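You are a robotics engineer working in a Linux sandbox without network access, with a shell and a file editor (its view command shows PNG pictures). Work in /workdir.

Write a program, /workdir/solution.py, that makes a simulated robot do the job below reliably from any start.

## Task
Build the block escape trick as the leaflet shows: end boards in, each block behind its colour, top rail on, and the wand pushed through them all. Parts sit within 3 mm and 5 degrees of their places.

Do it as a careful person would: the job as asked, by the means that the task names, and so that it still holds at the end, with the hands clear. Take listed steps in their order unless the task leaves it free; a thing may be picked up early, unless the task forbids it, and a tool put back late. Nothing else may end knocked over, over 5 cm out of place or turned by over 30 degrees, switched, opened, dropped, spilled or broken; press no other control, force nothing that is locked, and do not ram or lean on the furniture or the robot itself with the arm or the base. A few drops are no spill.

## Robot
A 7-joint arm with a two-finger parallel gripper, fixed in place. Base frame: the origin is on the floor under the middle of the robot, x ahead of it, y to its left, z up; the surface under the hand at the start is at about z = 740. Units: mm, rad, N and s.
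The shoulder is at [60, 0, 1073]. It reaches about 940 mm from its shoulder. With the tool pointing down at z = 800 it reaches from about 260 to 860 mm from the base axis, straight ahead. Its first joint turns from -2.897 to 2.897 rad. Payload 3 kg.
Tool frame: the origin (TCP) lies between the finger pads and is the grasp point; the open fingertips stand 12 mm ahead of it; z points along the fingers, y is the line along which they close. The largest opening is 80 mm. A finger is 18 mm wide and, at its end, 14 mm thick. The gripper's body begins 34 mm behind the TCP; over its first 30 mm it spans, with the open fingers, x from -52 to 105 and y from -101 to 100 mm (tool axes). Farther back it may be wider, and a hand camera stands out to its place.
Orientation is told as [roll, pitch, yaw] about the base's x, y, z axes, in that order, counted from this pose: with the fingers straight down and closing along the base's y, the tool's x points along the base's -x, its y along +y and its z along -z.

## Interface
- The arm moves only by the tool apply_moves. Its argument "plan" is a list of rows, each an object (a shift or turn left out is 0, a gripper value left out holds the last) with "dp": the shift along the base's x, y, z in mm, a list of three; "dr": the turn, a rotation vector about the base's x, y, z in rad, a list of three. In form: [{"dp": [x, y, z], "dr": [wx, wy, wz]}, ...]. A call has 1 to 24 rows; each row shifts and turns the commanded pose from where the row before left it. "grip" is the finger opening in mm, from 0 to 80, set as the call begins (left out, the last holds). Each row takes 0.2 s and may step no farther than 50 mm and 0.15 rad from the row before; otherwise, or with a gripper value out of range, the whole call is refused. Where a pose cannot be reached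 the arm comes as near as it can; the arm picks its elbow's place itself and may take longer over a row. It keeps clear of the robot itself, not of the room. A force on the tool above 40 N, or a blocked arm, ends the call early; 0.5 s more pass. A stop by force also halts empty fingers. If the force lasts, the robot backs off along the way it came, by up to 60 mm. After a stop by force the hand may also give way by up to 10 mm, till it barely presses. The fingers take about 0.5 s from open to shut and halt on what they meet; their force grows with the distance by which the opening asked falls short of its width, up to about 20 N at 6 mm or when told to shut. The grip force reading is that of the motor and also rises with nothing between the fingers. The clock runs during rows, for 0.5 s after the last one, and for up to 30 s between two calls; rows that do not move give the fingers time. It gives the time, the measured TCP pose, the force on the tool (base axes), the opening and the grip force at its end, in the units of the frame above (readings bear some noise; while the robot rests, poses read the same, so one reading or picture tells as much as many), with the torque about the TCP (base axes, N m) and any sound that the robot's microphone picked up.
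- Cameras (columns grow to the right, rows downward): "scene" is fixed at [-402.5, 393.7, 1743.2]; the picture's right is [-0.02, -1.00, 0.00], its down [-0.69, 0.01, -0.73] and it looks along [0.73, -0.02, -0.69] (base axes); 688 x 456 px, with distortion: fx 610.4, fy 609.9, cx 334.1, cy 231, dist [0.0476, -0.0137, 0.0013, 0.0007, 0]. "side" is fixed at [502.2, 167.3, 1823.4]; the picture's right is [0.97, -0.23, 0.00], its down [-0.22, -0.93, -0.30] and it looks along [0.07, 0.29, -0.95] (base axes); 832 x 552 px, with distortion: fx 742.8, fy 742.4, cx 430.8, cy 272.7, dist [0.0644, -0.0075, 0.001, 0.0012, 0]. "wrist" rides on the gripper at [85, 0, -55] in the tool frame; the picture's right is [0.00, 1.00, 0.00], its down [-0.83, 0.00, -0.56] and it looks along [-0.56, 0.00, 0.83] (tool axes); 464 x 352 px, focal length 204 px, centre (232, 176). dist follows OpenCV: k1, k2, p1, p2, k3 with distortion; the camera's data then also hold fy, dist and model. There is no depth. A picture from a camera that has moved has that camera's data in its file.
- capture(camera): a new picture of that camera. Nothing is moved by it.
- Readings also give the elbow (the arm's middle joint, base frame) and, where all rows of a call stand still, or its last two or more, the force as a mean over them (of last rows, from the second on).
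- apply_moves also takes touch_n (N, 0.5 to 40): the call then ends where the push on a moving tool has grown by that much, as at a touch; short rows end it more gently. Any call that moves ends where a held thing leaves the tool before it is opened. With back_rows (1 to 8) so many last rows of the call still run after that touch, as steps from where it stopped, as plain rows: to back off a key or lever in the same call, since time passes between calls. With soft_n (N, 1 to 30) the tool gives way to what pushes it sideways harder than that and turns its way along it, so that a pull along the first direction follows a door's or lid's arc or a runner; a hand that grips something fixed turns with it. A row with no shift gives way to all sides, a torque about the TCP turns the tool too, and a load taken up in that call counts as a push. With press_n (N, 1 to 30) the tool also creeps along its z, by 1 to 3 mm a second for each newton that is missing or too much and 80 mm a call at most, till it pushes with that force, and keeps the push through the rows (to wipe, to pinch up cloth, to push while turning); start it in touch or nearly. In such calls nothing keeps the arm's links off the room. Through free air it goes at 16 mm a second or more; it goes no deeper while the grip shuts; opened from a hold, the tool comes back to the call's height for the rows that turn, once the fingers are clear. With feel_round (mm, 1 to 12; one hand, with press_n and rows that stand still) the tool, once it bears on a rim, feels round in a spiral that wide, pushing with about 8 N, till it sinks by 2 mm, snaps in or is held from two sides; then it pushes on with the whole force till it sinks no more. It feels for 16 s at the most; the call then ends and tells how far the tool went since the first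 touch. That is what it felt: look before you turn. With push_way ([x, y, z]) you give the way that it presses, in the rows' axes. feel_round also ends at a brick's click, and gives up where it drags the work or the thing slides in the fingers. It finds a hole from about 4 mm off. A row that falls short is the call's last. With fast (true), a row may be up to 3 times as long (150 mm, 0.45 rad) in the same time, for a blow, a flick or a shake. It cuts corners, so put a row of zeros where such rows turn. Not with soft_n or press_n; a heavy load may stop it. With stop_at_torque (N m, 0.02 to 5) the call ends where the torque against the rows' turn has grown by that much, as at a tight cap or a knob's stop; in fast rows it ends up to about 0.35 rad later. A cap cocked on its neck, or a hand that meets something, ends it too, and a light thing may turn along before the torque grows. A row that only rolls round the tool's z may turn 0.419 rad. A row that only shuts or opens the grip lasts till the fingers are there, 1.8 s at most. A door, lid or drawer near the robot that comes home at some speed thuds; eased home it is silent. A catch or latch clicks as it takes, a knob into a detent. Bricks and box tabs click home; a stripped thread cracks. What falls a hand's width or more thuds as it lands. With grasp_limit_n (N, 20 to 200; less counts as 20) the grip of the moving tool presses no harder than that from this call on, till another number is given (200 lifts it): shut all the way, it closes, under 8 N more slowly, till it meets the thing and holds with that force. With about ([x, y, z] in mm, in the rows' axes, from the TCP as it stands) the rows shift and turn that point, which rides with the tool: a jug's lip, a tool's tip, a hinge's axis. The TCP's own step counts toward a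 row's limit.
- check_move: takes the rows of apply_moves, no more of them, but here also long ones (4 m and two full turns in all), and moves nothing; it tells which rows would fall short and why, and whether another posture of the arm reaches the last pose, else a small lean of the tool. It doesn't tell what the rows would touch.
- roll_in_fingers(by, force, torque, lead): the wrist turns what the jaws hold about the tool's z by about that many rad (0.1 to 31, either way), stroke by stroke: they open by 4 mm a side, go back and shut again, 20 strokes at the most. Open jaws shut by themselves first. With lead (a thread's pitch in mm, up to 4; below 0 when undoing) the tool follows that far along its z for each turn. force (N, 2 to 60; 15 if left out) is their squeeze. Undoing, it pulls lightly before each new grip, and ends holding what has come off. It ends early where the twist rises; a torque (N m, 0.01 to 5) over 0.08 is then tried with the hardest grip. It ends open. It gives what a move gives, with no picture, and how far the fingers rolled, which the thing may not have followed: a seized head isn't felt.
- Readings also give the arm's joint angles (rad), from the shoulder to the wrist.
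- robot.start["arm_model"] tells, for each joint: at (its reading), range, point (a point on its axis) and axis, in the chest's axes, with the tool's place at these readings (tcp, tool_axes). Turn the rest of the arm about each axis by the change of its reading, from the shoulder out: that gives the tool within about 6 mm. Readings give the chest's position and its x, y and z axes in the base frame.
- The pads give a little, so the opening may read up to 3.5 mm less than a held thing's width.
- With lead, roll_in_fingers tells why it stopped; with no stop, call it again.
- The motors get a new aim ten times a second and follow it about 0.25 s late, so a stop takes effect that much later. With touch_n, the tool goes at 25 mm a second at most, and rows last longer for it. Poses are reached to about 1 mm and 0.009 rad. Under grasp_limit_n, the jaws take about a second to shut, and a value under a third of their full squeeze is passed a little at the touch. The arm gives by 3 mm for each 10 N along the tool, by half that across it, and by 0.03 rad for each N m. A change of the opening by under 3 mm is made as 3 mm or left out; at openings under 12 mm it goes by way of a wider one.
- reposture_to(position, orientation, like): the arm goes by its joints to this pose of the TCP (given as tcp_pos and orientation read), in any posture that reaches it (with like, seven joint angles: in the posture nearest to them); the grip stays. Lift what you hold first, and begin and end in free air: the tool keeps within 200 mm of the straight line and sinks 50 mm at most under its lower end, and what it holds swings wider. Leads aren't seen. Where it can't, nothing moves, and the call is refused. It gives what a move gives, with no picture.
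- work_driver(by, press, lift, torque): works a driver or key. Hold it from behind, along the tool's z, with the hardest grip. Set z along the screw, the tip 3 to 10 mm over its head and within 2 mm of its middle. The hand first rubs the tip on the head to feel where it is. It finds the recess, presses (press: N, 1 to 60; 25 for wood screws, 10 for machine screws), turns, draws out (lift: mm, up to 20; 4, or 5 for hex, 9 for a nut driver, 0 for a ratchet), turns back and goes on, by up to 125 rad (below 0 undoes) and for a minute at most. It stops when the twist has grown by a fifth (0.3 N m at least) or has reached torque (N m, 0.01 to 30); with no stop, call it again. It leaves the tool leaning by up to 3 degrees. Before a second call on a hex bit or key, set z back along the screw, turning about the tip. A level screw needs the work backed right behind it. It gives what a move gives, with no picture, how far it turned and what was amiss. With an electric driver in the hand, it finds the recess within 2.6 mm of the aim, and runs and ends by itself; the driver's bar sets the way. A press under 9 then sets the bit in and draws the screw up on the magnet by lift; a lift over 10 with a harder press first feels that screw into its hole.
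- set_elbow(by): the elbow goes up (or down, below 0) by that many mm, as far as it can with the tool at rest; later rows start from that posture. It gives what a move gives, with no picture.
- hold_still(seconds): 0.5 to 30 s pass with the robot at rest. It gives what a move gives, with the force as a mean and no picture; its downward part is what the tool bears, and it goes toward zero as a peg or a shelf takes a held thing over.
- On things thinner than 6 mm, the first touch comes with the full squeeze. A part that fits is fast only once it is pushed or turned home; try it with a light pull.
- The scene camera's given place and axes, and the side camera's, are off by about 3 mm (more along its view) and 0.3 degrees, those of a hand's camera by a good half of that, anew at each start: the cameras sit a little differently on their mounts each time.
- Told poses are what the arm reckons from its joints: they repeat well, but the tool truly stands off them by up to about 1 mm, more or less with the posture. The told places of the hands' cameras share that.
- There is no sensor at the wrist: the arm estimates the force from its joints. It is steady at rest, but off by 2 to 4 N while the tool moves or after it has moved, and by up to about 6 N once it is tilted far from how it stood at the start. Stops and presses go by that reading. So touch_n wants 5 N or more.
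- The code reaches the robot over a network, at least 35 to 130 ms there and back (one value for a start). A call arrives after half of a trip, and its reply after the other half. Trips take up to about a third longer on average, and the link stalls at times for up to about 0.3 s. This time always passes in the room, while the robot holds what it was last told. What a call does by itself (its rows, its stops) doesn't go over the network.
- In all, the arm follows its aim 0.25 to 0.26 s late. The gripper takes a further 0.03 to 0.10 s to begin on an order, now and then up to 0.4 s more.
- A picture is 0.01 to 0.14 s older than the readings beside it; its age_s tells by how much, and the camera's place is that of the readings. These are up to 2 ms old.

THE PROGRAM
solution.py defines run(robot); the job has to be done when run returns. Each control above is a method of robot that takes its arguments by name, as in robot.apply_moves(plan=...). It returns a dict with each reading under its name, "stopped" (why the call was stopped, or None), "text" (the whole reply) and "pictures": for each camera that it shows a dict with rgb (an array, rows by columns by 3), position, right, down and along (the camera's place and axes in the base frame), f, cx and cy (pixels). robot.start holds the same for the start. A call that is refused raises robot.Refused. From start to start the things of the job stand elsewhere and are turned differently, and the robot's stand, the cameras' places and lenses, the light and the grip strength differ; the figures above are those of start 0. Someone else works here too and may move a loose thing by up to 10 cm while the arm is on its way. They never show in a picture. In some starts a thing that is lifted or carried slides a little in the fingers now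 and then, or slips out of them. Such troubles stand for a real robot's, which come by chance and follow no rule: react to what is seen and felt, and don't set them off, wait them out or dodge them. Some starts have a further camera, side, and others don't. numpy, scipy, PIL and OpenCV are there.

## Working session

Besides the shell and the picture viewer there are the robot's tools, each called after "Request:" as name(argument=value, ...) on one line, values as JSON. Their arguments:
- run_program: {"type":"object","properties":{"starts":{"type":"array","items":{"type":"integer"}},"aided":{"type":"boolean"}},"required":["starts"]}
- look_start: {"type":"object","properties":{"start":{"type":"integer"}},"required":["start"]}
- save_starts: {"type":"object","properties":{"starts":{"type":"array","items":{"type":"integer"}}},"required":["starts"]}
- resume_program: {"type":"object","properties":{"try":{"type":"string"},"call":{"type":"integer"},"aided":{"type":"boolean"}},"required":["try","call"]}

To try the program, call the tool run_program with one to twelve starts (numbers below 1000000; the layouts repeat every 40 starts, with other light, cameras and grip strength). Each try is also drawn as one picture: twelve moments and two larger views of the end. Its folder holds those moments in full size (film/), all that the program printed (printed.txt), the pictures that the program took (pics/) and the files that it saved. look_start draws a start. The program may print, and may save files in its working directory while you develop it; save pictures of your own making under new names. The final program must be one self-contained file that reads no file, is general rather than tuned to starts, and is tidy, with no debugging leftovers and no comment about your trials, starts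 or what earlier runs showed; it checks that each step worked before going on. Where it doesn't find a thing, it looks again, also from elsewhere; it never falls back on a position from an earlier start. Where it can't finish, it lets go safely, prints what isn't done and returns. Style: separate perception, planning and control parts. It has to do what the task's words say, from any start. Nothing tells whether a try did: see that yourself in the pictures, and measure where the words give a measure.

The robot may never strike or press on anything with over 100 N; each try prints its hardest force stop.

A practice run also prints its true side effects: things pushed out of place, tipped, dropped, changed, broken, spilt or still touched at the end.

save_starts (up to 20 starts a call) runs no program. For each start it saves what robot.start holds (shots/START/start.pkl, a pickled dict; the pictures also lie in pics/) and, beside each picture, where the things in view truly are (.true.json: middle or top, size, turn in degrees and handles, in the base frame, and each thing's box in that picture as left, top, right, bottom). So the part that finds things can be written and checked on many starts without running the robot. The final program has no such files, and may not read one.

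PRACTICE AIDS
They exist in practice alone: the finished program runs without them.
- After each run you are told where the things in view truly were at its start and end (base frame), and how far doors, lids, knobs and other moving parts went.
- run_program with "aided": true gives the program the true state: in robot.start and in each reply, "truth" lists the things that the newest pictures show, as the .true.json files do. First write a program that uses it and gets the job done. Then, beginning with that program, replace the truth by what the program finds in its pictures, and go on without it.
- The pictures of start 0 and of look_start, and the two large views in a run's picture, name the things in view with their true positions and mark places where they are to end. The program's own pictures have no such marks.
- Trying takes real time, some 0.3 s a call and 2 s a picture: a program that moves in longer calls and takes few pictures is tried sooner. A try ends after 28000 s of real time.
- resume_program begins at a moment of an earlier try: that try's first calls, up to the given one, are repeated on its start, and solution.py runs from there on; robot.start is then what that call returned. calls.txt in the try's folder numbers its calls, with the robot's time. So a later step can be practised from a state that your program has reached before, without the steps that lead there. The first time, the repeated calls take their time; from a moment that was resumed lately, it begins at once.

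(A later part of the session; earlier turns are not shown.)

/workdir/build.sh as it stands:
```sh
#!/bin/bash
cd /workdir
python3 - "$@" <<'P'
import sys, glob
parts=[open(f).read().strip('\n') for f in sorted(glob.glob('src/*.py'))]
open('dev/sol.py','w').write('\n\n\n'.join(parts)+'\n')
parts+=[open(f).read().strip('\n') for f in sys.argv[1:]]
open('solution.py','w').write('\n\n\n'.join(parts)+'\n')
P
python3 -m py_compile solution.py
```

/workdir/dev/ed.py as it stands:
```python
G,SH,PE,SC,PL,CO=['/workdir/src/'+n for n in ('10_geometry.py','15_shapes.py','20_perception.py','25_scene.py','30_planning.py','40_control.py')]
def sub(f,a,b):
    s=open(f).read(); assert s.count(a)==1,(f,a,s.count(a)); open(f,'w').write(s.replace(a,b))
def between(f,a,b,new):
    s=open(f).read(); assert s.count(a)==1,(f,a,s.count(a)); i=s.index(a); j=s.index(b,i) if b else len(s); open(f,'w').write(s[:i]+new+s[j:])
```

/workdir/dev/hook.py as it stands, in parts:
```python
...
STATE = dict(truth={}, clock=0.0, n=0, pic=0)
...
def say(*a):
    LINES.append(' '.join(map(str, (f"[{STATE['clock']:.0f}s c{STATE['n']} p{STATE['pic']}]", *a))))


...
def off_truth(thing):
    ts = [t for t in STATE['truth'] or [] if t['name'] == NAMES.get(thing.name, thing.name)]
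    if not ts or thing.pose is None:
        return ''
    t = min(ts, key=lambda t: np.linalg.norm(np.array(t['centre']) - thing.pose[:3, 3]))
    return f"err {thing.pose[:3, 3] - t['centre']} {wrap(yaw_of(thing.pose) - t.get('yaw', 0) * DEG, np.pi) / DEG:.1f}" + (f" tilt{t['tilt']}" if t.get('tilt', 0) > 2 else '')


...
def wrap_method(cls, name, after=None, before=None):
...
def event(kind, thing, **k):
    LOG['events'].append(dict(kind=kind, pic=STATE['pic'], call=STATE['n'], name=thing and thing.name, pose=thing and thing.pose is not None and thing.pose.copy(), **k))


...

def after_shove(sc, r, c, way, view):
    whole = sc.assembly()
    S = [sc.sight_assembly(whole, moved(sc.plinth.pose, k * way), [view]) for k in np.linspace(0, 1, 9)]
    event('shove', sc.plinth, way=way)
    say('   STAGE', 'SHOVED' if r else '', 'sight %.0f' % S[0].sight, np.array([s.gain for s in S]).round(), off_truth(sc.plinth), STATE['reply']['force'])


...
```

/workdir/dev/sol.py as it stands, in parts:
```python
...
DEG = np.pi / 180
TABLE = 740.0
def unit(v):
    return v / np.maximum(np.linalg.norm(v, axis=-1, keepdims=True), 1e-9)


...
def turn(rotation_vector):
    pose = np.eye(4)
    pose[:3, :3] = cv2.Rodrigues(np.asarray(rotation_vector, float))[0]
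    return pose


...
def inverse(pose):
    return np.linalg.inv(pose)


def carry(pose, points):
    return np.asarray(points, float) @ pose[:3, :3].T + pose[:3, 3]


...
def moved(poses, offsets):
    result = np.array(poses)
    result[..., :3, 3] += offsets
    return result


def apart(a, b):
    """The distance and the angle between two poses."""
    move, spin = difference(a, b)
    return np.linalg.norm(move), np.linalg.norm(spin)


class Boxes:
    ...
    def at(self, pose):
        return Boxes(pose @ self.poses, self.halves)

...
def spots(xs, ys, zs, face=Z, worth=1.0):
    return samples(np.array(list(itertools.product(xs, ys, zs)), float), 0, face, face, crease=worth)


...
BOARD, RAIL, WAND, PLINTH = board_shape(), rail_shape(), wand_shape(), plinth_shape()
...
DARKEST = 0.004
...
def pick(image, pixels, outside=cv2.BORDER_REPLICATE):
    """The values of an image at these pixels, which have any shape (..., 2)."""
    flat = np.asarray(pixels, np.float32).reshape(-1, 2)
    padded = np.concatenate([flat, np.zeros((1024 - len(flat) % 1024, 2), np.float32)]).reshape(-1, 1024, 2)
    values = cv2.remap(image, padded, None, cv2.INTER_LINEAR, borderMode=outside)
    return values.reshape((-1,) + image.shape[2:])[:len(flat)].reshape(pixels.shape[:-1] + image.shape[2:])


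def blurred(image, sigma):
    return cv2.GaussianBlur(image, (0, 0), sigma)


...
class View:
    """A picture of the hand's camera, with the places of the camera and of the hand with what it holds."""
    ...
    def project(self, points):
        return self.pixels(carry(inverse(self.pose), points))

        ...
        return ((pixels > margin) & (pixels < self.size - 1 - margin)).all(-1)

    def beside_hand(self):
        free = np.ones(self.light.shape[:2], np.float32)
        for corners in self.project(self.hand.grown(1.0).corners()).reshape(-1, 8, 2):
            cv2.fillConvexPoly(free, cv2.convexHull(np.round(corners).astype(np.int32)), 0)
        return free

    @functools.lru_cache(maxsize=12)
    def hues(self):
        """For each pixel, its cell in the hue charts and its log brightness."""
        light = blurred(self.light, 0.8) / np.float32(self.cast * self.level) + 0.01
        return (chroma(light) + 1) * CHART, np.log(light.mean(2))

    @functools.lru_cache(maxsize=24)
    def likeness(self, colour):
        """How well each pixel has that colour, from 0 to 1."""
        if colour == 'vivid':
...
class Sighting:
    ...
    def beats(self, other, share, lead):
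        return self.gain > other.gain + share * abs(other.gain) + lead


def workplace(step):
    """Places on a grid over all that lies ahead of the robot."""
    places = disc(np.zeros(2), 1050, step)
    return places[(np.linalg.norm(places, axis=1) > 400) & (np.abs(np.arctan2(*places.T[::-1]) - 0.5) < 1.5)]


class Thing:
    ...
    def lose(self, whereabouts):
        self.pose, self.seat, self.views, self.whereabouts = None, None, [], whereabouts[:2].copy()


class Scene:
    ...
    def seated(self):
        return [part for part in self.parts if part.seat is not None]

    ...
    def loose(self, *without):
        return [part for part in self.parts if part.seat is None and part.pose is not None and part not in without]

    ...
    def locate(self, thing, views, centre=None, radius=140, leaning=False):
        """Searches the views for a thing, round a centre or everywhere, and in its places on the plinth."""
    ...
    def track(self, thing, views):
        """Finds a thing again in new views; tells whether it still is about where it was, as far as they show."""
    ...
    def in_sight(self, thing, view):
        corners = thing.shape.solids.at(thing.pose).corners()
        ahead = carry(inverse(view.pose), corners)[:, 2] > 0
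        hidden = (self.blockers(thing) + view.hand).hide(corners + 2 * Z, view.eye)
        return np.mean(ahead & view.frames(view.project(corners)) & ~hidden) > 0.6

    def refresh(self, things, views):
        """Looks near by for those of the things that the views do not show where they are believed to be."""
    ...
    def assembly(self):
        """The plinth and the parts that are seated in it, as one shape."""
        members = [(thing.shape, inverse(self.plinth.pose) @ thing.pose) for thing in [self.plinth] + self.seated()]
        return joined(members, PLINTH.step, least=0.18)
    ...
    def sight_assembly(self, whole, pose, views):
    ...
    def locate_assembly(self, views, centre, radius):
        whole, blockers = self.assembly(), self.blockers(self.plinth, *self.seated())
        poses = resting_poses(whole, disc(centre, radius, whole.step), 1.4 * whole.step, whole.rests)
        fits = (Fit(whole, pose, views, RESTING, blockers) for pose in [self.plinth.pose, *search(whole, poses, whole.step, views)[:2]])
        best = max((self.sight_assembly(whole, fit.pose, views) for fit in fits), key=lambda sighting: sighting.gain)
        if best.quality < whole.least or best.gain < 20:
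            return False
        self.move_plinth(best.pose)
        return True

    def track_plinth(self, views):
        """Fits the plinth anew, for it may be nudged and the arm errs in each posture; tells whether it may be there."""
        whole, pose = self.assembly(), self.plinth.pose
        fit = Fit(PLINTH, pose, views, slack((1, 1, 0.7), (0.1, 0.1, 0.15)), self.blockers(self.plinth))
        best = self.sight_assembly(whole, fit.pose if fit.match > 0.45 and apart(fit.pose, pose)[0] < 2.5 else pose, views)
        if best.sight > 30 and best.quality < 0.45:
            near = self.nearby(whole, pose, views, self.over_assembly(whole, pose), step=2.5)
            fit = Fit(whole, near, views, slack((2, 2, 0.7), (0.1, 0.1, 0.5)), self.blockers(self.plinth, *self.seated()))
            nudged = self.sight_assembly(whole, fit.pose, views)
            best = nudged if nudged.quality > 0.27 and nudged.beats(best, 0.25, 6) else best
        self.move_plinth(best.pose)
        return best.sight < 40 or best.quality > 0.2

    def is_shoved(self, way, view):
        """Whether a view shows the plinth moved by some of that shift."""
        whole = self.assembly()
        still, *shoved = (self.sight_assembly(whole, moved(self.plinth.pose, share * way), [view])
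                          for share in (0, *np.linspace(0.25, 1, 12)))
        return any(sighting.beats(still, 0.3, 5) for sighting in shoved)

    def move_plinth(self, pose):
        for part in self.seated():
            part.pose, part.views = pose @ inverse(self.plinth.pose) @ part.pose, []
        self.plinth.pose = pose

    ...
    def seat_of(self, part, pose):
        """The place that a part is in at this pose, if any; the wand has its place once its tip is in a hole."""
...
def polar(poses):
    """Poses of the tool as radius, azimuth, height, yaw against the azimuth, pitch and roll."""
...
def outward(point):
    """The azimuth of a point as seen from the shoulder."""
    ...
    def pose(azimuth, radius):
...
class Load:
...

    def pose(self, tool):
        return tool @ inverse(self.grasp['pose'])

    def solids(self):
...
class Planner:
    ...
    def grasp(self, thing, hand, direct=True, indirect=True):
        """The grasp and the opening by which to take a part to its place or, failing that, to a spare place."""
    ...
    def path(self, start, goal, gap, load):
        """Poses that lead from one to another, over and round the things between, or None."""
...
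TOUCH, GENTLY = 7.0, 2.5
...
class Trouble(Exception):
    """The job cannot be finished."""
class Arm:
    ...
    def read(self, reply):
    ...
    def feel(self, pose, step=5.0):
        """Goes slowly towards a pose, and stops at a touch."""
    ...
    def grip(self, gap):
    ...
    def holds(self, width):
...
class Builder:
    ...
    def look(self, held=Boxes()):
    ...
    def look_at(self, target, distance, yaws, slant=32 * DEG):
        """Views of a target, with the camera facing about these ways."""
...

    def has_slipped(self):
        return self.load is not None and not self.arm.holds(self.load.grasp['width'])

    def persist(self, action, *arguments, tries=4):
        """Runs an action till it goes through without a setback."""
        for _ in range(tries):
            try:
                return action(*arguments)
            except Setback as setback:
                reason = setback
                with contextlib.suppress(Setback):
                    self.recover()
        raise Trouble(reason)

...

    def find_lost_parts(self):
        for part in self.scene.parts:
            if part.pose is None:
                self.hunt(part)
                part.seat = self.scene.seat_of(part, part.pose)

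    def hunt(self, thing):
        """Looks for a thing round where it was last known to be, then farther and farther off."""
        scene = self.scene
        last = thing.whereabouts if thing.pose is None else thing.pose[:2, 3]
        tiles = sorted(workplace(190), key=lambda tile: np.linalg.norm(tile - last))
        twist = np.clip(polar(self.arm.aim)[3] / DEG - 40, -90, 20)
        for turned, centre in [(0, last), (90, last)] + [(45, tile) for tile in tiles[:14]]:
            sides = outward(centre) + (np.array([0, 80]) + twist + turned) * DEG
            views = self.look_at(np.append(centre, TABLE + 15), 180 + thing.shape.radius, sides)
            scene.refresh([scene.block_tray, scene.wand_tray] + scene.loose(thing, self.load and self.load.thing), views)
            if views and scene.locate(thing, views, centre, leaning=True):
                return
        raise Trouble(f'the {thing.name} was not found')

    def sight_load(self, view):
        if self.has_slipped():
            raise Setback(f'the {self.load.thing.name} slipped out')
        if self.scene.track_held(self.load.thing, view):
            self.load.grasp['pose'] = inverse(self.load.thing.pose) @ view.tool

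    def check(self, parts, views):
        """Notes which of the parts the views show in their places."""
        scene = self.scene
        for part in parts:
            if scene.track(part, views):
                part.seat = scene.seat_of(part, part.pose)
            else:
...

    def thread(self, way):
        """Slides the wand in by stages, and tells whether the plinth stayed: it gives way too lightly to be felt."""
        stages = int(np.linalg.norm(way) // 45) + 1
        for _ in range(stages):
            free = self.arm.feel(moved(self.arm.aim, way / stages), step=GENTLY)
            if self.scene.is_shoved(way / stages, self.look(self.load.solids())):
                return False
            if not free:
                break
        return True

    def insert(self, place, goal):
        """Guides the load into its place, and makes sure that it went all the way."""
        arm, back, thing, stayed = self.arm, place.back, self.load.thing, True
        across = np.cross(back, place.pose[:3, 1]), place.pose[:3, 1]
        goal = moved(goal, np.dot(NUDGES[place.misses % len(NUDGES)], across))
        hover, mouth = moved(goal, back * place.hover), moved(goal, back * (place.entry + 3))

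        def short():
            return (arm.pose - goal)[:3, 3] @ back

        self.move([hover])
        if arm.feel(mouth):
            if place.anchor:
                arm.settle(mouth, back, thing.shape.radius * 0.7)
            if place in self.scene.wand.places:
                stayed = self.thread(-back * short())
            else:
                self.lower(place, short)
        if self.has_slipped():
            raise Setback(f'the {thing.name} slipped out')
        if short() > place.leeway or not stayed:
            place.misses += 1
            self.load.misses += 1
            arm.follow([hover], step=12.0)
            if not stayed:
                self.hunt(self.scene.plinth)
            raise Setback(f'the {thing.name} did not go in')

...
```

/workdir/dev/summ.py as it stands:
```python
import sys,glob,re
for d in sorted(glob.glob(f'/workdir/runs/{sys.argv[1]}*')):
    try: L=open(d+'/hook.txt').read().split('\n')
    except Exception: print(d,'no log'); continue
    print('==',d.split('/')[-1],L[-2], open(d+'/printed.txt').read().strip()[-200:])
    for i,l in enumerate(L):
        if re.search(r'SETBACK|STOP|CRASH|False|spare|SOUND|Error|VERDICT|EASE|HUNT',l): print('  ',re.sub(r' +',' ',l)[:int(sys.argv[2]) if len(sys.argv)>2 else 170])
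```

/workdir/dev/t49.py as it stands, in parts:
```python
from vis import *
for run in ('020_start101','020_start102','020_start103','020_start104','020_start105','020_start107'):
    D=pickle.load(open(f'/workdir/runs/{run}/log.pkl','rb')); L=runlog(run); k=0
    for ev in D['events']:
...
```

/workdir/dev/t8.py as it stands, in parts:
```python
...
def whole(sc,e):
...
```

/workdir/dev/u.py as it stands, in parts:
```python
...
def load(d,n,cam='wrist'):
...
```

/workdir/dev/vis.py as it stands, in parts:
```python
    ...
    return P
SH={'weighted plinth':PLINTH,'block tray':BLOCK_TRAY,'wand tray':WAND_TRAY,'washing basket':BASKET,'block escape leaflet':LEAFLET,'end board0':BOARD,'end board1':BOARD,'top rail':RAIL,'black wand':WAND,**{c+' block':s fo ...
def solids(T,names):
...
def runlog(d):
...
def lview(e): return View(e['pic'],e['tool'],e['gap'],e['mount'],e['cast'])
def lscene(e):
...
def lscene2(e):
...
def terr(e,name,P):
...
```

```bash
cd /workdir/dev && cat > t50.py <<'P'
from vis import *
def V(e): return View(e['pic'],e['tool'],e['gap'],e['mount'],e['cast'],WAND.solids.at(inverse(e['load'][1])))
def changes(sc,A,B,shares):
    board=min(sc.boards,key=lambda b:np.linalg.norm(b.pose[:3,3]-A.eye))
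    side=np.sign(carry(inverse(board.pose),A.eye)[0])
    pts=carry(board.pose,spots([6*side],np.arange(-27,28),np.arange(-20,30))['point'])
    way=B.eye-A.eye; la,lb=(np.dstack([np.log(blurred(v.light,0.7)+DARKEST),v.free]) for v in (A,B))
    a=pick(la,A.project(pts),cv2.BORDER_CONSTANT); out=[]
    for sh in shares:
        r=[]
        for y in np.arange(-5,5.1,1):
            b=pick(lb,B.project(pts+sh*way+y*board.pose[:3,1]),cv2.BORDER_CONSTANT)
            w=(a[:,3]>0.99)&(b[:,3]>0.99)
            if w.sum()<50: r.append(9); continue
            r.append(1-np.corrcoef((a[w,:3]-a[w,:3].mean(0)).ravel(),(b[w,:3]-b[w,:3].mean(0)).ravel())[0,1])
        out.append(min(r))
    return np.array(out),w.sum()
for run in ('020_start101','020_start102','020_start103','020_start104','020_start105','020_start107'):
    D=pickle.load(open(f'/workdir/runs/{run}/log.pkl','rb')); L=runlog(run); k=0
    for ev in D['events']:
        if ev['kind']!='shove': continue
        e=L[ev['pic']]; p=L[ev['pic']-1]; sc=lscene2(e)
        if not p['load']: continue
        c,n=changes(sc,V(p),V(e),np.linspace(0,1,6))
        print(run[-3:],ev['pic'],terr(e,'weighted plinth',sc.plinth.pose).round(),'way %.0f'%apart(p['tool'],e['tool'])[0],n,(c*1000).round().astype(int))
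P
python3 t50.py
```

```text
101 47 [ 3. -4.  1.  1.] way 53 746 [103  78  74  95 123 161]
101 48 [ 3. -4.  1.  1.] way 37 405 [59 57 55 58 63 69]
101 49 [ 3. -4.  1.  1.] way 36 308 [273 265 259 240 235 219]
101 50 [ 3. -4.  1.  1.] way 36 196 [381 335 330 288 257 281]
101 51 [ 3. -4.  1.  1.] way 37 132 [474 398 323 249 193 170]
102 85 [-29.  24.   0.   1.] way 57 427 [958 796 630 357 171 305]
102 86 [-60.  48.   0.   2.] way 40 288 [411 274 216 187 150  90]
102 87 [-91.  71.   0.   3.] way 40 164 [827 684 465 366 236 183]
103 45 [ 0. -2. -0. -0.] way 23 225 [234 222 260 324 393 465]
103 47 [ 0. -2. -0. -0.] way 49 186 [ 93  94 248 596 825 791]
103 48 [ 0. -2. -0. -0.] way 30 110 [ 99  86 280 651 911 998]
103 49 [ 0. -2. -0. -0.] way 31 71 [9000 9000  460  495  721  852]
104 58 [0. 1. 0. 0.] way 55 650 [ 189  359  594  873 1046 1270]
104 59 [0. 1. 0. 0.] way 36 939 [183 180 216 232 252 299]
104 60 [0. 1. 0. 0.] way 36 718 [ 62  94 163 224 282 292]
104 61 [ 1. -1.  0.  0.] way 7 484 [ 72  62  66  84 116 160]
104 63 [ 1. -1.  0.  0.] way 55 1218 [291 469 590 693 802 877]
104 64 [ 1. -1.  0.  0.] way 36 849 [ 30  34  50  73 105 133]
104 65 [ 1. -1.  0.  0.] way 36 579 [ 58  69  93 139 191 239]
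104 66 [ 1. -1.  0.  0.] way 36 432 [ 53  90 147 259 324 390]
104 67 [ 1. -1.  0.  0.] way 37 263 [124 155 239 312 381 548]
105 53 [-1. -5.  1.  0.] way 56 552 [ 99 219 230 196 217 213]
105 54 [-1. -5.  1.  0.] way 37 363 [ 93 116 231 241 237 259]
105 55 [-1. -5.  1.  0.] way 36 232 [ 62 140 389 641 818 934]
105 56 [-1. -5.  1.  0.] way 36 160 [126 301 552 695 804 887]
105 57 [-1. -5.  1.  0.] way 37 93 [147 213 438 591 674 732]
107 43 [-1. -0. -0. -0.] way 24 592 [74 66 60 56 58 90]
107 45 [-1. -0. -0. -0.] way 55 628 [119 113 109 125 184 242]
107 46 [-1. -0. -0. -0.] way 36 391 [ 95 236 358 410 505 558]
107 47 [-1. -0. -0. -0.] way 36 300 [ 67 137 311 565 667 901]
107 48 [-1. -0. -0. -0.] way 36 176 [ 96 322 579 689 819 878]
107 49 [-1. -0. -0. -0.] way 36 112 [503 486 625 656 768 739]
```

```bash
cd /workdir && python3 - <<'P'
import sys; sys.path.insert(0,'dev')
from ed import *
between(SC,"    def is_shoved(self, way, view):","    def move_plinth",'''    def is_shoved(self, before, after):
        """Whether the end board ahead of the wand went along with the camera from one view to the next."""
        pose = min((board.pose for board in self.boards), key=lambda pose: np.linalg.norm(pose[:3, 3] - before.eye))
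        points = carry(pose, spots([0], range(-27, 28), range(-20, 30))['point'])

        def mismatch(share):
            way = share * (after.eye - before.eye)
            return min(before.mismatch(points, after, points + way + aside * pose[:3, 1]) for aside in range(-5, 6))

        return min(mismatch(0.8), mismatch(0.95)) < 0.5 * min(mismatch(0), 1)

''')
sub(PE,'''    @functools.lru_cache(maxsize=12)
    def hues(self):''','''    def mismatch(self, points, other, other_points):
        """How unlike some points look here and others look in another view: 0 if alike, 1 if unrelated."""
        a, b = (pick(np.dstack([np.log(blurred(view.light, 0.7) + DARKEST), view.free]), view.project(seen), cv2.BORDER_CONSTANT)
                for view, seen in ((self, points), (other, other_points)))
        both = np.minimum(a[:, 3], b[:, 3]) > 0.99
        if both.sum() < 50:
            return 1.0
        return 1 - np.corrcoef(*((light[both, :3] - light[both, :3].mean(0)).ravel() for light in (a, b)))[0, 1]

    @functools.lru_cache(maxsize=12)
    def hues(self):''')
between(CO,"    def thread(self, way):","    def insert(",'''    def thread(self, way):
        """Slides the wand in, and tells whether the plinth stayed; it gives way too lightly to be felt, so that is watched."""
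        arm, before, end = self.arm, self.look(self.load.solids()), moved(self.arm.aim, way)
        if arm.feel(moved(arm.aim, 35 * unit(way)), step=GENTLY):
            if self.load.misses < 3 and self.scene.is_shoved(before, self.look(self.load.solids())):
                return False
            arm.feel(end, step=GENTLY)
        return True

''')
s=open('dev/hook.py').read()
i=s.index('def after_shove')
s=s[:i]+'''def after_shove(sc, r, c, before, after):
    event('shove', sc.plinth)
    say('   STAGE', 'SHOVED' if r else 'stayed', off_truth(sc.plinth), STATE['reply']['force'])


wrap_method(Scene, 'is_shoved', after_shove)
'''
open('dev/hook.py','w').write(s)
P
./build.sh dev/hook.py && cd dev && cat > t51.py <<'P'
from vis import *
rng=np.random.default_rng(0); R=[]
for run in sorted(glob.glob('/workdir/runs/019*')+glob.glob('/workdir/runs/020*')):
    D=pickle.load(open(f'{run}/log.pkl','rb')); L=runlog(run)
    for ev in D['events']:
        if ev['kind']!='plinth' or rng.random()<0.5: continue
        e=L[ev['pic']]; sc=lscene2(e)
        if not np.linalg.norm(terr(e,'weighted plinth',sc.plinth.pose)[:3])<3.5: continue
        v=lview(e); w=sc.assembly(); sc.move_plinth(ev['pose'])
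        row=[int(run.split('start')[1]),ev['pic'],len(sc.seated()),(e['load'] or ['-'])[0]=='wand']
        for d in (0,3,6,15,50,100):
            a=rng.uniform(0,7); S=sc.sight_assembly(w,moved(sc.plinth.pose,d*np.array([np.cos(a),np.sin(a),0])),[v]); row+=[S.sight,S.quality]
        R.append(row)
R=np.array(R,float); np.save('t51.npy',R)
for name,m in (('not wand',R[:,3]==0),('wand held',R[:,3]==1)):
    print(name,m.sum())
    for k,d in enumerate((0,3,6,15,50,100)):
        print(d,'sight',np.percentile(R[m,4+2*k],[0,5,50,95]).round(),'quality',np.percentile(R[m,5+2*k],[0,2,10,50,90,98,100]).round(2))
print(R[np.argsort(R[:,5])[:14],:6])
P
time python3 t51.py
```

```text
not wand 174
0 sight [ 15. 155. 354. 736.] quality [0.2  0.25 0.31 0.44 0.6  0.63 0.65]
3 sight [ 29. 155. 350. 734.] quality [-0.23 -0.02  0.08  0.21  0.4   0.47  0.53]
6 sight [ 15. 151. 346. 729.] quality [-0.24 -0.17 -0.06  0.08  0.27  0.36  0.39]
15 sight [ 23. 149. 352. 719.] quality [-0.44 -0.32 -0.27 -0.15 -0.01  0.05  0.09]
50 sight [ 38. 129. 362. 723.] quality [-0.46 -0.33 -0.29 -0.2  -0.12 -0.05  0.09]
100 sight [  0.  97. 358. 635.] quality [-0.42 -0.35 -0.29 -0.23 -0.15 -0.08  0.  ]
wand held 13
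0 sight [ 0.  0.  5. 76.] quality [-0.17 -0.17 -0.14  0.    0.14  0.15  0.16]
3 sight [ 0.  0.  4. 77.] quality [-0.32 -0.31 -0.26  0.    0.17  0.23  0.25]
6 sight [ 0.  0.  4. 79.] quality [-0.45 -0.41 -0.25  0.    0.05  0.14  0.17]
15 sight [ 0.  0.  3. 72.] quality [-0.4  -0.37 -0.26  0.    0.07  0.18  0.21]
50 sight [  0.   0.   7. 127.] quality [-0.4  -0.36 -0.26 -0.06  0.    0.01  0.02]
100 sight [ 0.  0.  0. 15.] quality [-0.25 -0.19 -0.    0.    0.    0.16  0.21]
[[104.    57.     9.     1.    62.44  -0.17]
 [104.    62.     9.     1.    95.49  -0.17]
 [105.    51.     9.     1.    23.75  -0.01]
 [100.    44.     9.     1.     0.     0.  ]
 [ 98.    45.     9.     1.     0.     0.  ]
 [ 95.    47.     9.     1.     0.     0.  ]
 [ 99.    41.     9.     1.     0.     0.  ]
 [ 97.    43.     9.     1.     0.07   0.  ]
 [ 94.    49.     9.     1.     2.25   0.09]
 [103.    44.     9.     1.     4.85   0.1 ]
 [103.    46.     9.     1.     5.31   0.11]
 [107.    42.     9.     1.    26.45   0.15]
 [ 95.    59.     9.     1.    10.     0.16]
 [101.    61.    10.     0.   338.66   0.2 ]]
real	0m20.615s
user	0m20.046s
sys	0m1.138s
```

```bash
cd /workdir && python3 - <<'P'
import sys; sys.path.insert(0,'dev')
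from ed import *
sub(SC,"if best.sight > 30 and best.quality < 0.45:","if best.sight > 120 and best.quality < 0.45:")
sub(SC,"nudged.beats(best, 0.25, 6)","nudged.beats(best, 0.25, 20)")
sub(SC,"return best.sight < 40 or best.quality > 0.2","return best.sight < 120 or best.quality > 0.12")
sub(SC,"if best.quality < whole.least or best.gain < 20:","if best.quality < whole.least or best.gain < 50:")
P
./build.sh dev/hook.py && cd dev && cat > t52.py <<'P'
from vis import *
import time
rng=np.random.default_rng(0); R=[]
for run in sorted(glob.glob('/workdir/runs/019*')+glob.glob('/workdir/runs/020*')):
    D=pickle.load(open(f'{run}/log.pkl','rb')); L=runlog(run)
    for ev in D['events']:
        if ev['kind']!='plinth' or rng.random()<0.6: continue
        e=L[ev['pic']]; sc=lscene2(e)
        if not np.linalg.norm(terr(e,'weighted plinth',sc.plinth.pose)[:3])<3.5 or (e['load'] or '-')[0]=='wand': continue
        v=lview(e); P=sc.plinth.pose
        row=[int(run.split('start')[1]),ev['pic'],len(sc.seated())]
        for d in (0,3,6,12,40):
            a=rng.uniform(0,7); sc.move_plinth(moved(P,d*np.array([np.cos(a),np.sin(a),0]))@turn(Z*DEG*min(d,6)/6*rng.uniform(-1,1)))
            t=time.process_time(); ok=sc.track_plinth([v]); t=time.process_time()-t
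            tip=carry(ev['pose'],[[117,0,20],[-117,0,20]]); k=np.linalg.norm(tip-v.eye,axis=1).argmin()
            row+=[ok,np.linalg.norm(carry(sc.plinth.pose,[[117,0,20],[-117,0,20]])-tip,axis=1)[k],t]
        R.append(row)
R=np.array(R,float)
print(len(R))
for k,d in enumerate((0,3,6,12,40)):
    ok=R[:,3+3*k]>0
    print(d,'ok',ok.mean().round(2),'err when ok',np.percentile(R[ok,4+3*k],[50,80,90,98,100]).round(1) if ok.any() else '','t',R[:,5+3*k].mean().round(2))
print(R[np.argsort(-R[:,4])[:5],:6])
P
time python3 t52.py
```

```text
133
0 ok 1.0 err when ok [0.  0.  0.1 0.6 3.5] t 0.12
3 ok 0.99 err when ok [0.4 0.9 2.2 3.1 3.9] t 0.11
6 ok 0.97 err when ok [0.4 0.7 1.  6.2 6.9] t 0.11
12 ok 0.96 err when ok [ 0.3  0.7  0.8 11.3 12.8] t 0.11
40 ok 0.03 err when ok [40.1 40.5 40.6 40.7 40.8] t 0.12
[[105.    61.    10.     1.     3.5    0.22]
 [ 95.    38.     8.     1.     0.89   0.19]
 [101.    60.    10.     1.     0.64   0.2 ]
 [ 94.    54.    10.     1.     0.58   0.22]
 [ 97.    27.     5.     1.     0.48   0.2 ]]
real	1m19.820s
user	1m18.621s
sys	0m0.910s
```

```bash
cd /workdir && python3 - <<'P'
import sys; sys.path.insert(0,'dev')
from ed import *
between(CO,"    def has_slipped(self):","    def persist(",'''    def has_slipped(self):
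        """Whether the load is gone; one that the fingers have caught again at another width is taken to have sunk."""
        arm, load = self.arm, self.load
        if load is None or arm.holds(load.grasp['width']):
            return False
        arm.grip(0)
        if arm.gap < 6:
            return True
        load.catch(arm.pose, arm.gap)
        return False

''')
sub(PL,'''    def pose(self, tool):
        return tool @ inverse(self.grasp['pose'])
''','''    def catch(self, tool, width):
        """Takes in that the thing has sunk by about the length of the pads, and is now held at that width."""
        self.grasp['pose'], self.grasp['width'] = inverse(moved(self.pose(tool), -20 * Z)) @ tool, width

    def pose(self, tool):
        return tool @ inverse(self.grasp['pose'])
''')
between(CO,"    def find_lost_parts(self):","    def sight_load(",'''    def find_lost_parts(self):
        for part in self.scene.parts:
            if part.pose is None:
                self.hunt(part)

    def hunt(self, thing):
        """Looks for a thing round where it was last known to be, then farther and farther off."""
        scene = self.scene
        last = thing.whereabouts if thing.pose is None else thing.pose[:2, 3]
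        tiles = sorted(workplace(190), key=lambda tile: np.linalg.norm(tile - last))
        twist = np.clip(polar(self.arm.aim)[3] / DEG - 40, -90, 20)
        for turned, centre in [(0, last), (90, last)] + [(45, tile) for tile in tiles[:14]]:
            sides = outward(centre) + (np.array([0, 80]) + twist + turned) * DEG
            views = self.look_at(np.append(centre, TABLE + 15), 180 + thing.shape.radius, sides)
            if not views:
                continue
            if thing is not scene.plinth and not turned and not scene.track_plinth(views):
                self.hunt(scene.plinth)
            scene.refresh([scene.block_tray, scene.wand_tray] + scene.loose(thing, self.load and self.load.thing), views)
            if scene.locate(thing, views, centre, leaning=True):
                if thing is scene.plinth or self.is_borne_out(thing, sides.mean()):
                    return
                thing.lose(last)
        raise Trouble(f'the {thing.name} was not found')

    def is_borne_out(self, part, yaw):
        """Whether a part that was found is in its place, or else also shows there in a closer look from that side."""
        part.seat = self.scene.seat_of(part, part.pose)
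        views = [] if part.seat else self.look_at(part.pose[:3, 3], 110 + part.shape.radius, [yaw])
        return not views or self.scene.track(part, views)

''')
sub(SC,'''        ahead = carry(inverse(view.pose), corners)[:, 2] > 0
''','''        depths = carry(inverse(view.pose), corners)[:, 2]
        ahead = (depths > 0) & (depths < 280 + 2 * thing.shape.radius)
''')
P
./build.sh dev/hook.py && cd dev && python3 - <<'P'
from vis import *
L=runlog('020_start102')
for n in (25,26,34,35):
    e=L[n]; sc=lscene(e); v=lview(e); print(n,carry(inverse(v.pose),sc.blocks['green'].pose[:3,3]).round())
P
cat miss.py
```

```text
25 [266. 228. 455.]
26 [-305.  204.  434.]
34 [356. -88. 149.]
35 [327.  93. 321.]

_insert = Builder.insert


def insert(self, place, goal):
    if self.load.thing.name == 'wand' and place.anchor and not STATE.get('missed'):
        STATE['missed'] = True
        k = int(abs(self.scene.plinth.pose[0, 3])) % 3
        say('FORCED MISS', k)
        goal = moved(goal, [9 * Z, -8 * Z, 8 * place.pose[:3, 1]][k])
    return _insert(self, place, goal)


Builder.insert = insert
```

Request:
run_program(starts=[102,106,108,109,110,111], aided=true)

```text
start 102: the program ran to its end; ended at 474 s after 254 calls; force stops 0; side effects: none; picture: runs/021_start102/film.png
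truly, at the start (base frame, mm): weighted plinth middle [620.0, 297.0, 755.0], turned -36.0 degrees; green block middle [396.0, 638.0, 762.0], turned -54.0 degrees; red block middle [391.0, 546.0, 762.0], turned -43.0 degrees; yellow block middle [352.0, 687.0, 762.0], turned -133.0 degrees; purple block middle [311.0, 642.0, 762.0], turned 86.0 degrees; orange block middle [439.0, 588.0, 762.0], turned 41.0 degrees; blue block middle [348.0, 595.0, 762.0], turned 41.0 degrees; end board middle [419.0, 712.0, 774.0], turned -49.0 degrees; end board middle [472.0, 652.0, 774.0], turned -49.0 degrees; top rail middle [889.0, 292.0, 762.0], turned -48.0 degrees; black wand middle [852.0, 259.0, 762.0], turned -48.0 degrees
truly, at the end (base frame, mm): weighted plinth middle [619.0, 297.0, 755.0], turned -36.0 degrees; green block middle [546.0, 350.0, 781.0], turned -36.0 degrees; red block middle [576.0, 329.0, 781.0], turned -36.0 degrees; yellow block middle [604.0, 307.0, 781.0], turned 144.0 degrees; purple block middle [634.0, 286.0, 781.0], turned 144.0 degrees; orange block middle [663.0, 265.0, 781.0], turned -36.0 degrees; blue block middle [692.0, 243.0, 781.0], turned -36.0 degrees; end board middle [524.0, 366.0, 787.0], turned -36.0 degrees; end board middle [714.0, 227.0, 786.0], turned -36.0 degrees; top rail middle [620.0, 297.0, 807.0], turned -36.0 degrees; black wand middle [620.0, 296.0, 780.0], turned -36.0 degrees; wand tray middle [872.0, 278.0, 751.0], turned -48.0 degrees

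start 106: the program ran to its end; ended at 501 s after 287 calls; force stops 0; side effects: none; picture: runs/021_start106/film.png
truly, at the start (base frame, mm): weighted plinth middle [476.0, 445.0, 755.0], turned -127.0 degrees; green block middle [344.0, 665.0, 762.0], turned -48.0 degrees; red block middle [349.0, 573.0, 762.0], turned -37.0 degrees; yellow block middle [296.0, 710.0, 762.0], turned -127.0 degrees; purple block middle [252.0, 663.0, 762.0], turned -43.0 degrees; orange block middle [393.0, 620.0, 762.0], turned 47.0 degrees; blue block middle [298.0, 629.0, 762.0], turned -113.0 degrees; end board middle [360.0, 741.0, 774.0], turned -43.0 degrees; end board middle [419.0, 687.0, 774.0], turned -43.0 degrees; top rail middle [861.0, 329.0, 762.0], turned -43.0 degrees; black wand middle [827.0, 292.0, 762.0], turned -43.0 degrees
truly, at the end (base frame, mm): weighted plinth middle [476.0, 445.0, 755.0], turned -127.0 degrees; green block middle [531.0, 517.0, 781.0], turned -127.0 degrees; red block middle [509.0, 488.0, 781.0], turned -127.0 degrees; yellow block middle [487.0, 459.0, 781.0], turned -127.0 degrees; purple block middle [466.0, 430.0, 781.0], turned -127.0 degrees; orange block middle [444.0, 402.0, 781.0], turned 53.0 degrees; blue block middle [422.0, 373.0, 781.0], turned -127.0 degrees; end board middle [547.0, 539.0, 786.0], turned -127.0 degrees; end board middle [406.0, 351.0, 786.0], turned -127.0 degrees; top rail middle [476.0, 445.0, 807.0], turned 53.0 degrees; black wand middle [477.0, 445.0, 780.0], turned 53.0 degrees; block escape leaflet middle [668.0, 701.0, 873.0], turned -51.0 degrees; block tray middle [346.0, 666.0, 746.0], turned -43.0 degrees; wand tray middle [846.0, 312.0, 751.0], turned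 -43.0 degrees

start 108: the program ran to its end; ended at 384 s after 225 calls; force stops 0; side effects: none; picture: runs/021_start108/film.png
truly, at the start (base frame, mm): weighted plinth middle [554.0, 111.0, 755.0], turned 24.0 degrees; green block middle [619.0, 351.0, 762.0], turned -99.0 degrees; red block middle [551.0, 289.0, 762.0], turned -88.0 degrees; yellow block middle [623.0, 417.0, 762.0], turned -178.0 degrees; purple block middle [559.0, 421.0, 762.0], turned -94.0 degrees; orange block middle [610.0, 270.0, 762.0], turned -128.0 degrees; blue block middle [541.0, 341.0, 762.0], turned -65.0 degrees; end board middle [688.0, 387.0, 774.0], turned -94.0 degrees; end board middle [683.0, 307.0, 774.0], turned -94.0 degrees; top rail middle [742.0, -190.0, 762.0], turned -90.0 degrees; black wand middle [692.0, -190.0, 762.0], turned -90.0 degrees; wand tray middle [720.0, -190.0, 751.0], turned -90.0 degrees
truly, at the end (base frame, mm): weighted plinth middle [554.0, 111.0, 755.0], turned 24.0 degrees; green block middle [472.0, 74.0, 781.0], turned -156.0 degrees; red block middle [505.0, 89.0, 781.0], turned -156.0 degrees; yellow block middle [538.0, 103.0, 781.0], turned -156.0 degrees; purple block middle [571.0, 118.0, 781.0], turned -156.0 degrees; orange block middle [604.0, 133.0, 781.0], turned -156.0 degrees; blue block middle [637.0, 148.0, 781.0], turned -156.0 degrees; end board middle [662.0, 158.0, 786.0], turned -156.0 degrees; end board middle [447.0, 63.0, 786.0], turned -156.0 degrees; top rail middle [555.0, 110.0, 807.0], turned 24.0 degrees; black wand middle [554.0, 111.0, 780.0], turned -156.0 degrees; block escape leaflet middle [895.0, 130.0, 873.0], turned -90.0 degrees; block tray middle [620.0, 351.0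, 746.0], turned -94.0 degrees; wand tray middle [720.0, -190.0, 751.0], turned -90.0 degrees

start 109: the program ran to its end; ended at 458 s after 250 calls; force stops 0; side effects: none; picture: runs/021_start109/film.png
truly, at the start (base frame, mm): weighted plinth middle [507.0, 413.0, 755.0], turned -63.0 degrees; green block middle [314.0, 716.0, 762.0], turned -62.0 degrees; red block middle [295.0, 626.0, 762.0], turned -51.0 degrees; yellow block middle [278.0, 772.0, 762.0], turned -141.0 degrees; purple block middle [224.0, 737.0, 762.0], turned -57.0 degrees; orange block middle [351.0, 671.0, 762.0], turned -151.0 degrees; blue block middle [260.0, 681.0, 762.0], turned 33.0 degrees; end board middle [349.0, 786.0, 774.0], turned -57.0 degrees; end board middle [392.0, 718.0, 774.0], turned -57.0 degrees; top rail middle [751.0, 445.0, 762.0], turned -45.0 degrees; black wand middle [716.0, 410.0, 762.0], turned -45.0 degrees; wand tray middle [736.0, 430.0, 751.0], turned -45.0 degrees
truly, at the end (base frame, mm): weighted plinth middle [507.0, 413.0, 755.0], turned -63.0 degrees; green block middle [466.0, 494.0, 781.0], turned -63.0 degrees; red block middle [482.0, 462.0, 781.0], turned -63.0 degrees; yellow block middle [499.0, 430.0, 781.0], turned -63.0 degrees; purple block middle [515.0, 398.0, 781.0], turned -63.0 degrees; orange block middle [532.0, 365.0, 781.0], turned 117.0 degrees; blue block middle [549.0, 333.0, 781.0], turned -63.0 degrees; end board middle [453.0, 518.0, 786.0], turned -63.0 degrees; end board middle [561.0, 309.0, 786.0], turned -63.0 degrees; top rail middle [507.0, 415.0, 807.0], turned 117.0 degrees; black wand middle [508.0, 414.0, 780.0], turned -63.0 degrees; block tray middle [316.0, 716.0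, 746.0], turned -58.0 degrees; block escape leaflet middle [662.0, 749.0, 873.0], turned -44.0 degrees; wand tray middle [736.0, 430.0, 751.0], turned -45.0 degrees

start 110: the program ran to its end; ended at 367 s after 205 calls; force stops 0; side effects: none; picture: runs/021_start110/film.png
truly, at the start (base frame, mm): weighted plinth middle [496.0, 306.0, 755.0], turned -85.0 degrees; green block middle [362.0, 589.0, 762.0], turned -51.0 degrees; red block middle [363.0, 497.0, 762.0], turned -40.0 degrees; yellow block middle [329.0, 626.0, 762.0], turned -31.0 degrees; purple block middle [271.0, 592.0, 762.0], turned -46.0 degrees; orange block middle [409.0, 542.0, 762.0], turned 44.0 degrees; blue block middle [317.0, 544.0, 762.0], turned 44.0 degrees; end board middle [383.0, 665.0, 774.0], turned -46.0 degrees; end board middle [438.0, 607.0, 774.0], turned -46.0 degrees; top rail middle [836.0, 284.0, 762.0], turned -45.0 degrees; black wand middle [800.0, 249.0, 762.0], turned -45.0 degrees; block tray middle [364.0, 591.0, 746.0], turned -46.0 degrees
truly, at the end (base frame, mm): weighted plinth middle [496.0, 306.0, 755.0], turned -85.0 degrees; green block middle [488.0, 396.0, 781.0], turned -85.0 degrees; red block middle [491.0, 361.0, 781.0], turned -85.0 degrees; yellow block middle [494.0, 325.0, 781.0], turned -85.0 degrees; purple block middle [497.0, 289.0, 781.0], turned -85.0 degrees; orange block middle [500.0, 253.0, 781.0], turned 94.0 degrees; blue block middle [503.0, 217.0, 781.0], turned 94.0 degrees; end board middle [505.0, 190.0, 786.0], turned -85.0 degrees; end board middle [486.0, 424.0, 786.0], turned -85.0 degrees; top rail middle [495.0, 307.0, 807.0], turned 95.0 degrees; black wand middle [496.0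, 307.0, 780.0], turned 95.0 degrees; block tray middle [364.0, 591.0, 746.0], turned -46.0 degrees; block escape leaflet middle [707.0, 626.0, 873.0], turned -46.0 degrees; wand tray middle [820.0, 269.0, 751.0], turned -45.0 degrees

start 111: the program ran to its end; ended at 382 s after 218 calls; force stops 0; side effects: none; picture: runs/021_start111/film.png
truly, at the start (base frame, mm): weighted plinth middle [554.0, 4.0, 755.0], turned 75.0 degrees; green block middle [617.0, 334.0, 762.0], turned -96.0 degrees; red block middle [552.0, 269.0, 762.0], turned -85.0 degrees; yellow block middle [618.0, 400.0, 762.0], turned -175.0 degrees; purple block middle [554.0, 401.0, 762.0], turned -91.0 degrees; orange block middle [628.0, 282.0, 762.0], turned -115.0 degrees; blue block middle [553.0, 335.0, 762.0], turned -1.0 degrees; end board middle [685.0, 373.0, 774.0], turned -91.0 degrees; end board middle [684.0, 293.0, 774.0], turned -91.0 degrees; top rail middle [742.0, -190.0, 762.0], turned -90.0 degrees; black wand middle [692.0, -190.0, 762.0], turned -90.0 degrees
truly, at the end (base frame, mm): weighted plinth middle [554.0, 4.0, 755.0], turned 75.0 degrees; green block middle [530.0, -82.0, 781.0], turned -106.0 degrees; red block middle [540.0, -47.0, 781.0], turned -105.0 degrees; yellow block middle [549.0, -13.0, 781.0], turned 75.0 degrees; purple block middle [559.0, 22.0, 781.0], turned 75.0 degrees; orange block middle [569.0, 57.0, 781.0], turned -106.0 degrees; blue block middle [578.0, 91.0, 781.0], turned -106.0 degrees; end board middle [585.0, 118.0, 786.0], turned -105.0 degrees; end board middle [523.0, -109.0, 786.0], turned -105.0 degrees; top rail middle [554.0, 5.0, 807.0], turned -105.0 degrees; black wand middle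 [555.0, 5.0, 780.0], turned -105.0 degrees; block tray middle [619.0, 334.0, 746.0], turned -91.0 degrees; block escape leaflet middle [895.0, 130.0, 873.0], turned -90.0 degrees; wand tray middle [720.0, -190.0, 751.0], turned -90.0 degrees
```

```bash
cd /workdir; python3 dev/summ.py 021 170 | grep -v "SOUND\|SETBACK in move"
```

```text
== 021_start102 [473s c253 p57] cpu 71 
   [70s c24 p11] locate green block False 
   [112s c51 p15] EASE {} [ 0. -0.3 -2.7] 
   [126s c52 p15] EASE {'feel_round': 2} [-1.6 -2.3 -7.9] it sank and bears again, or is held from two sides; 
   [263s c142 p33] INSERT r547 tw127 p-20 ro0 spare end [0.5 0.1 0.2] [-0. 0.1 -0.4] touch [1.3, -0.1, 0.6]
   [291s c161 p36] track purple block False [-0. 0. 0.] [-0. -0. 0.] q2/0.02 err [-1. 1.2 0.3] -0.1 SEAT [-0. -0. 0.] [ 0. 0. -0.]
   [330s c179 p41] STOP stopped in row 1: the held thing left the tool; the commanded pose is now the measured one [] [812.5, 374.1, 787.4] [1.1, 0.2, -1.1] 0.0 [0.675, 1.35
   [335s c182 p41] HUNT top rail
   [375s c200 p46] INSERT r529 tw-10 p-10 ro15 spare end [-0.4 -0.4 -1.9] [-0.2 0. -0. ] None [0.5, -0.1, -0.6]
   [473s c253 p57] VERDICT n 10 worst 1.4 black wand yaw 0 wand [ 1.4 -0.2 0. ]
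== 021_start106 [500s c286 p68] cpu 77 
   [168s c90 p23] STOP stopped in row 8: the held thing left the tool; the commanded pose is now the measured one [] [446.0, 596.2, 865.1] [-0.4, 0.8, -0.6] 0.0 [1.555, 0.90
   [172s c93 p23] STOP None ['out of reach, approached as far as the arm can: row 1'] [446.2, 596.3, 865.0] [0.1, 0.0, 0.3] 0.0 [1.255, 0.766, -0.323, 1.515, 0.281, 0.906, -
   [172s c93 p23] HUNT green block
   [204s c107 p27] STOP stopped in row 14: the held thing left the tool; the commanded pose is now the measured one [] [570.0, 344.3, 808.5] [0.4, -0.6, 0.3] 0.0 [1.031, 0.6
   [208s c110 p27] HUNT green block
   [240s c128 p32] INSERT r604 tw141 p55 ro0 spare end [ 0.1 -0.3 0. ] [-0.1 0.3 -0.1] None [1.3, -0.3, 6.4]
   [286s c153 p38] track blue block False [ 0. 0. -0.] [-0. 0. -0.] q-33/-0.23 err [-47.6 50.3 -0.2] -28.4 
   [286s c153 p38] SETBACK in approach : the blue block is not where it was 
   [286s c153 p38] HUNT blue block
   [311s c168 p42] STOP stopped in row 6: the held thing left the tool; the commanded pose is now the measured one [] [392.5, 480.1, 865.3] [0.5, 0.3, 0.1] 0.0 [1.056, 0.407
   [313s c170 p42] HUNT blue block
   [500s c286 p68] VERDICT n 10 worst 1.0 purple block yaw 0 wand [-0.6 0.8 0. ]
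== 021_start108 [382s c224 p50] cpu 53 
   [382s c224 p50] VERDICT n 10 worst 1.4 top rail yaw 0 wand [0. 0. 0.]
== 021_start109 [457s c249 p58] cpu 69 
   [82s c30 p11] STOP stopped in row 4: the held thing left the tool; the commanded pose is now the measured one [] [374.2, 739.3, 865.5] [-0.6, -0.5, 0.3] 0.0 [1.433, 0.96,
   [84s c32 p11] HUNT end board
   [251s c136 p33] STOP stopped in row 1: the held thing left the tool; the commanded pose is now the measured one [] [349.9, 670.1, 820.8] [0.6, -0.1, 0.0] 0.0 [0.833, 0.93
   [255s c139 p33] HUNT orange block
   [457s c249 p58] VERDICT n 10 worst 2.0 top rail yaw 0 wand [-0.4 1.3 0. ]
== 021_start110 [366s c204 p47] cpu 50 
   [366s c204 p47] VERDICT n 10 worst 1.6 end board yaw 1 wand [-1. 0.1 0. ]
== 021_start111 [380s c217 p51] cpu 55 
   [240s c136 p32] STOP stopped in row 9: the held thing left the tool; the commanded pose is now the measured one [] [591.1, 189.6, 865.2] [-0.2, 0.3, 2.3] 0.0 [0.51, 0.365
   [243s c138 p32] HUNT purple block
   [380s c217 p51] VERDICT n 10 worst 1.4 black wand yaw 1 wand [ 1.2 -0.7 0. ]
```

```bash
cd /workdir && sed -i 's/\[9 \* Z, -8 \* Z, 8 \* place.pose\[:3, 1\]\]\[k\]/[11 * Z, 11 * place.pose[:3, 1], -10 * place.pose[:3, 1]][k]/' dev/miss.py && ./build.sh dev/hook.py dev/miss.py && tail -12 solution.py
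```

```text
def insert(self, place, goal):
    if self.load.thing.name == 'wand' and place.anchor and not STATE.get('missed'):
        STATE['missed'] = True
        k = int(abs(self.scene.plinth.pose[0, 3])) % 3
        say('FORCED MISS', k)
        goal = moved(goal, [11 * Z, 11 * place.pose[:3, 1], -10 * place.pose[:3, 1]][k])
    return _insert(self, place, goal)


Builder.insert = insert
```

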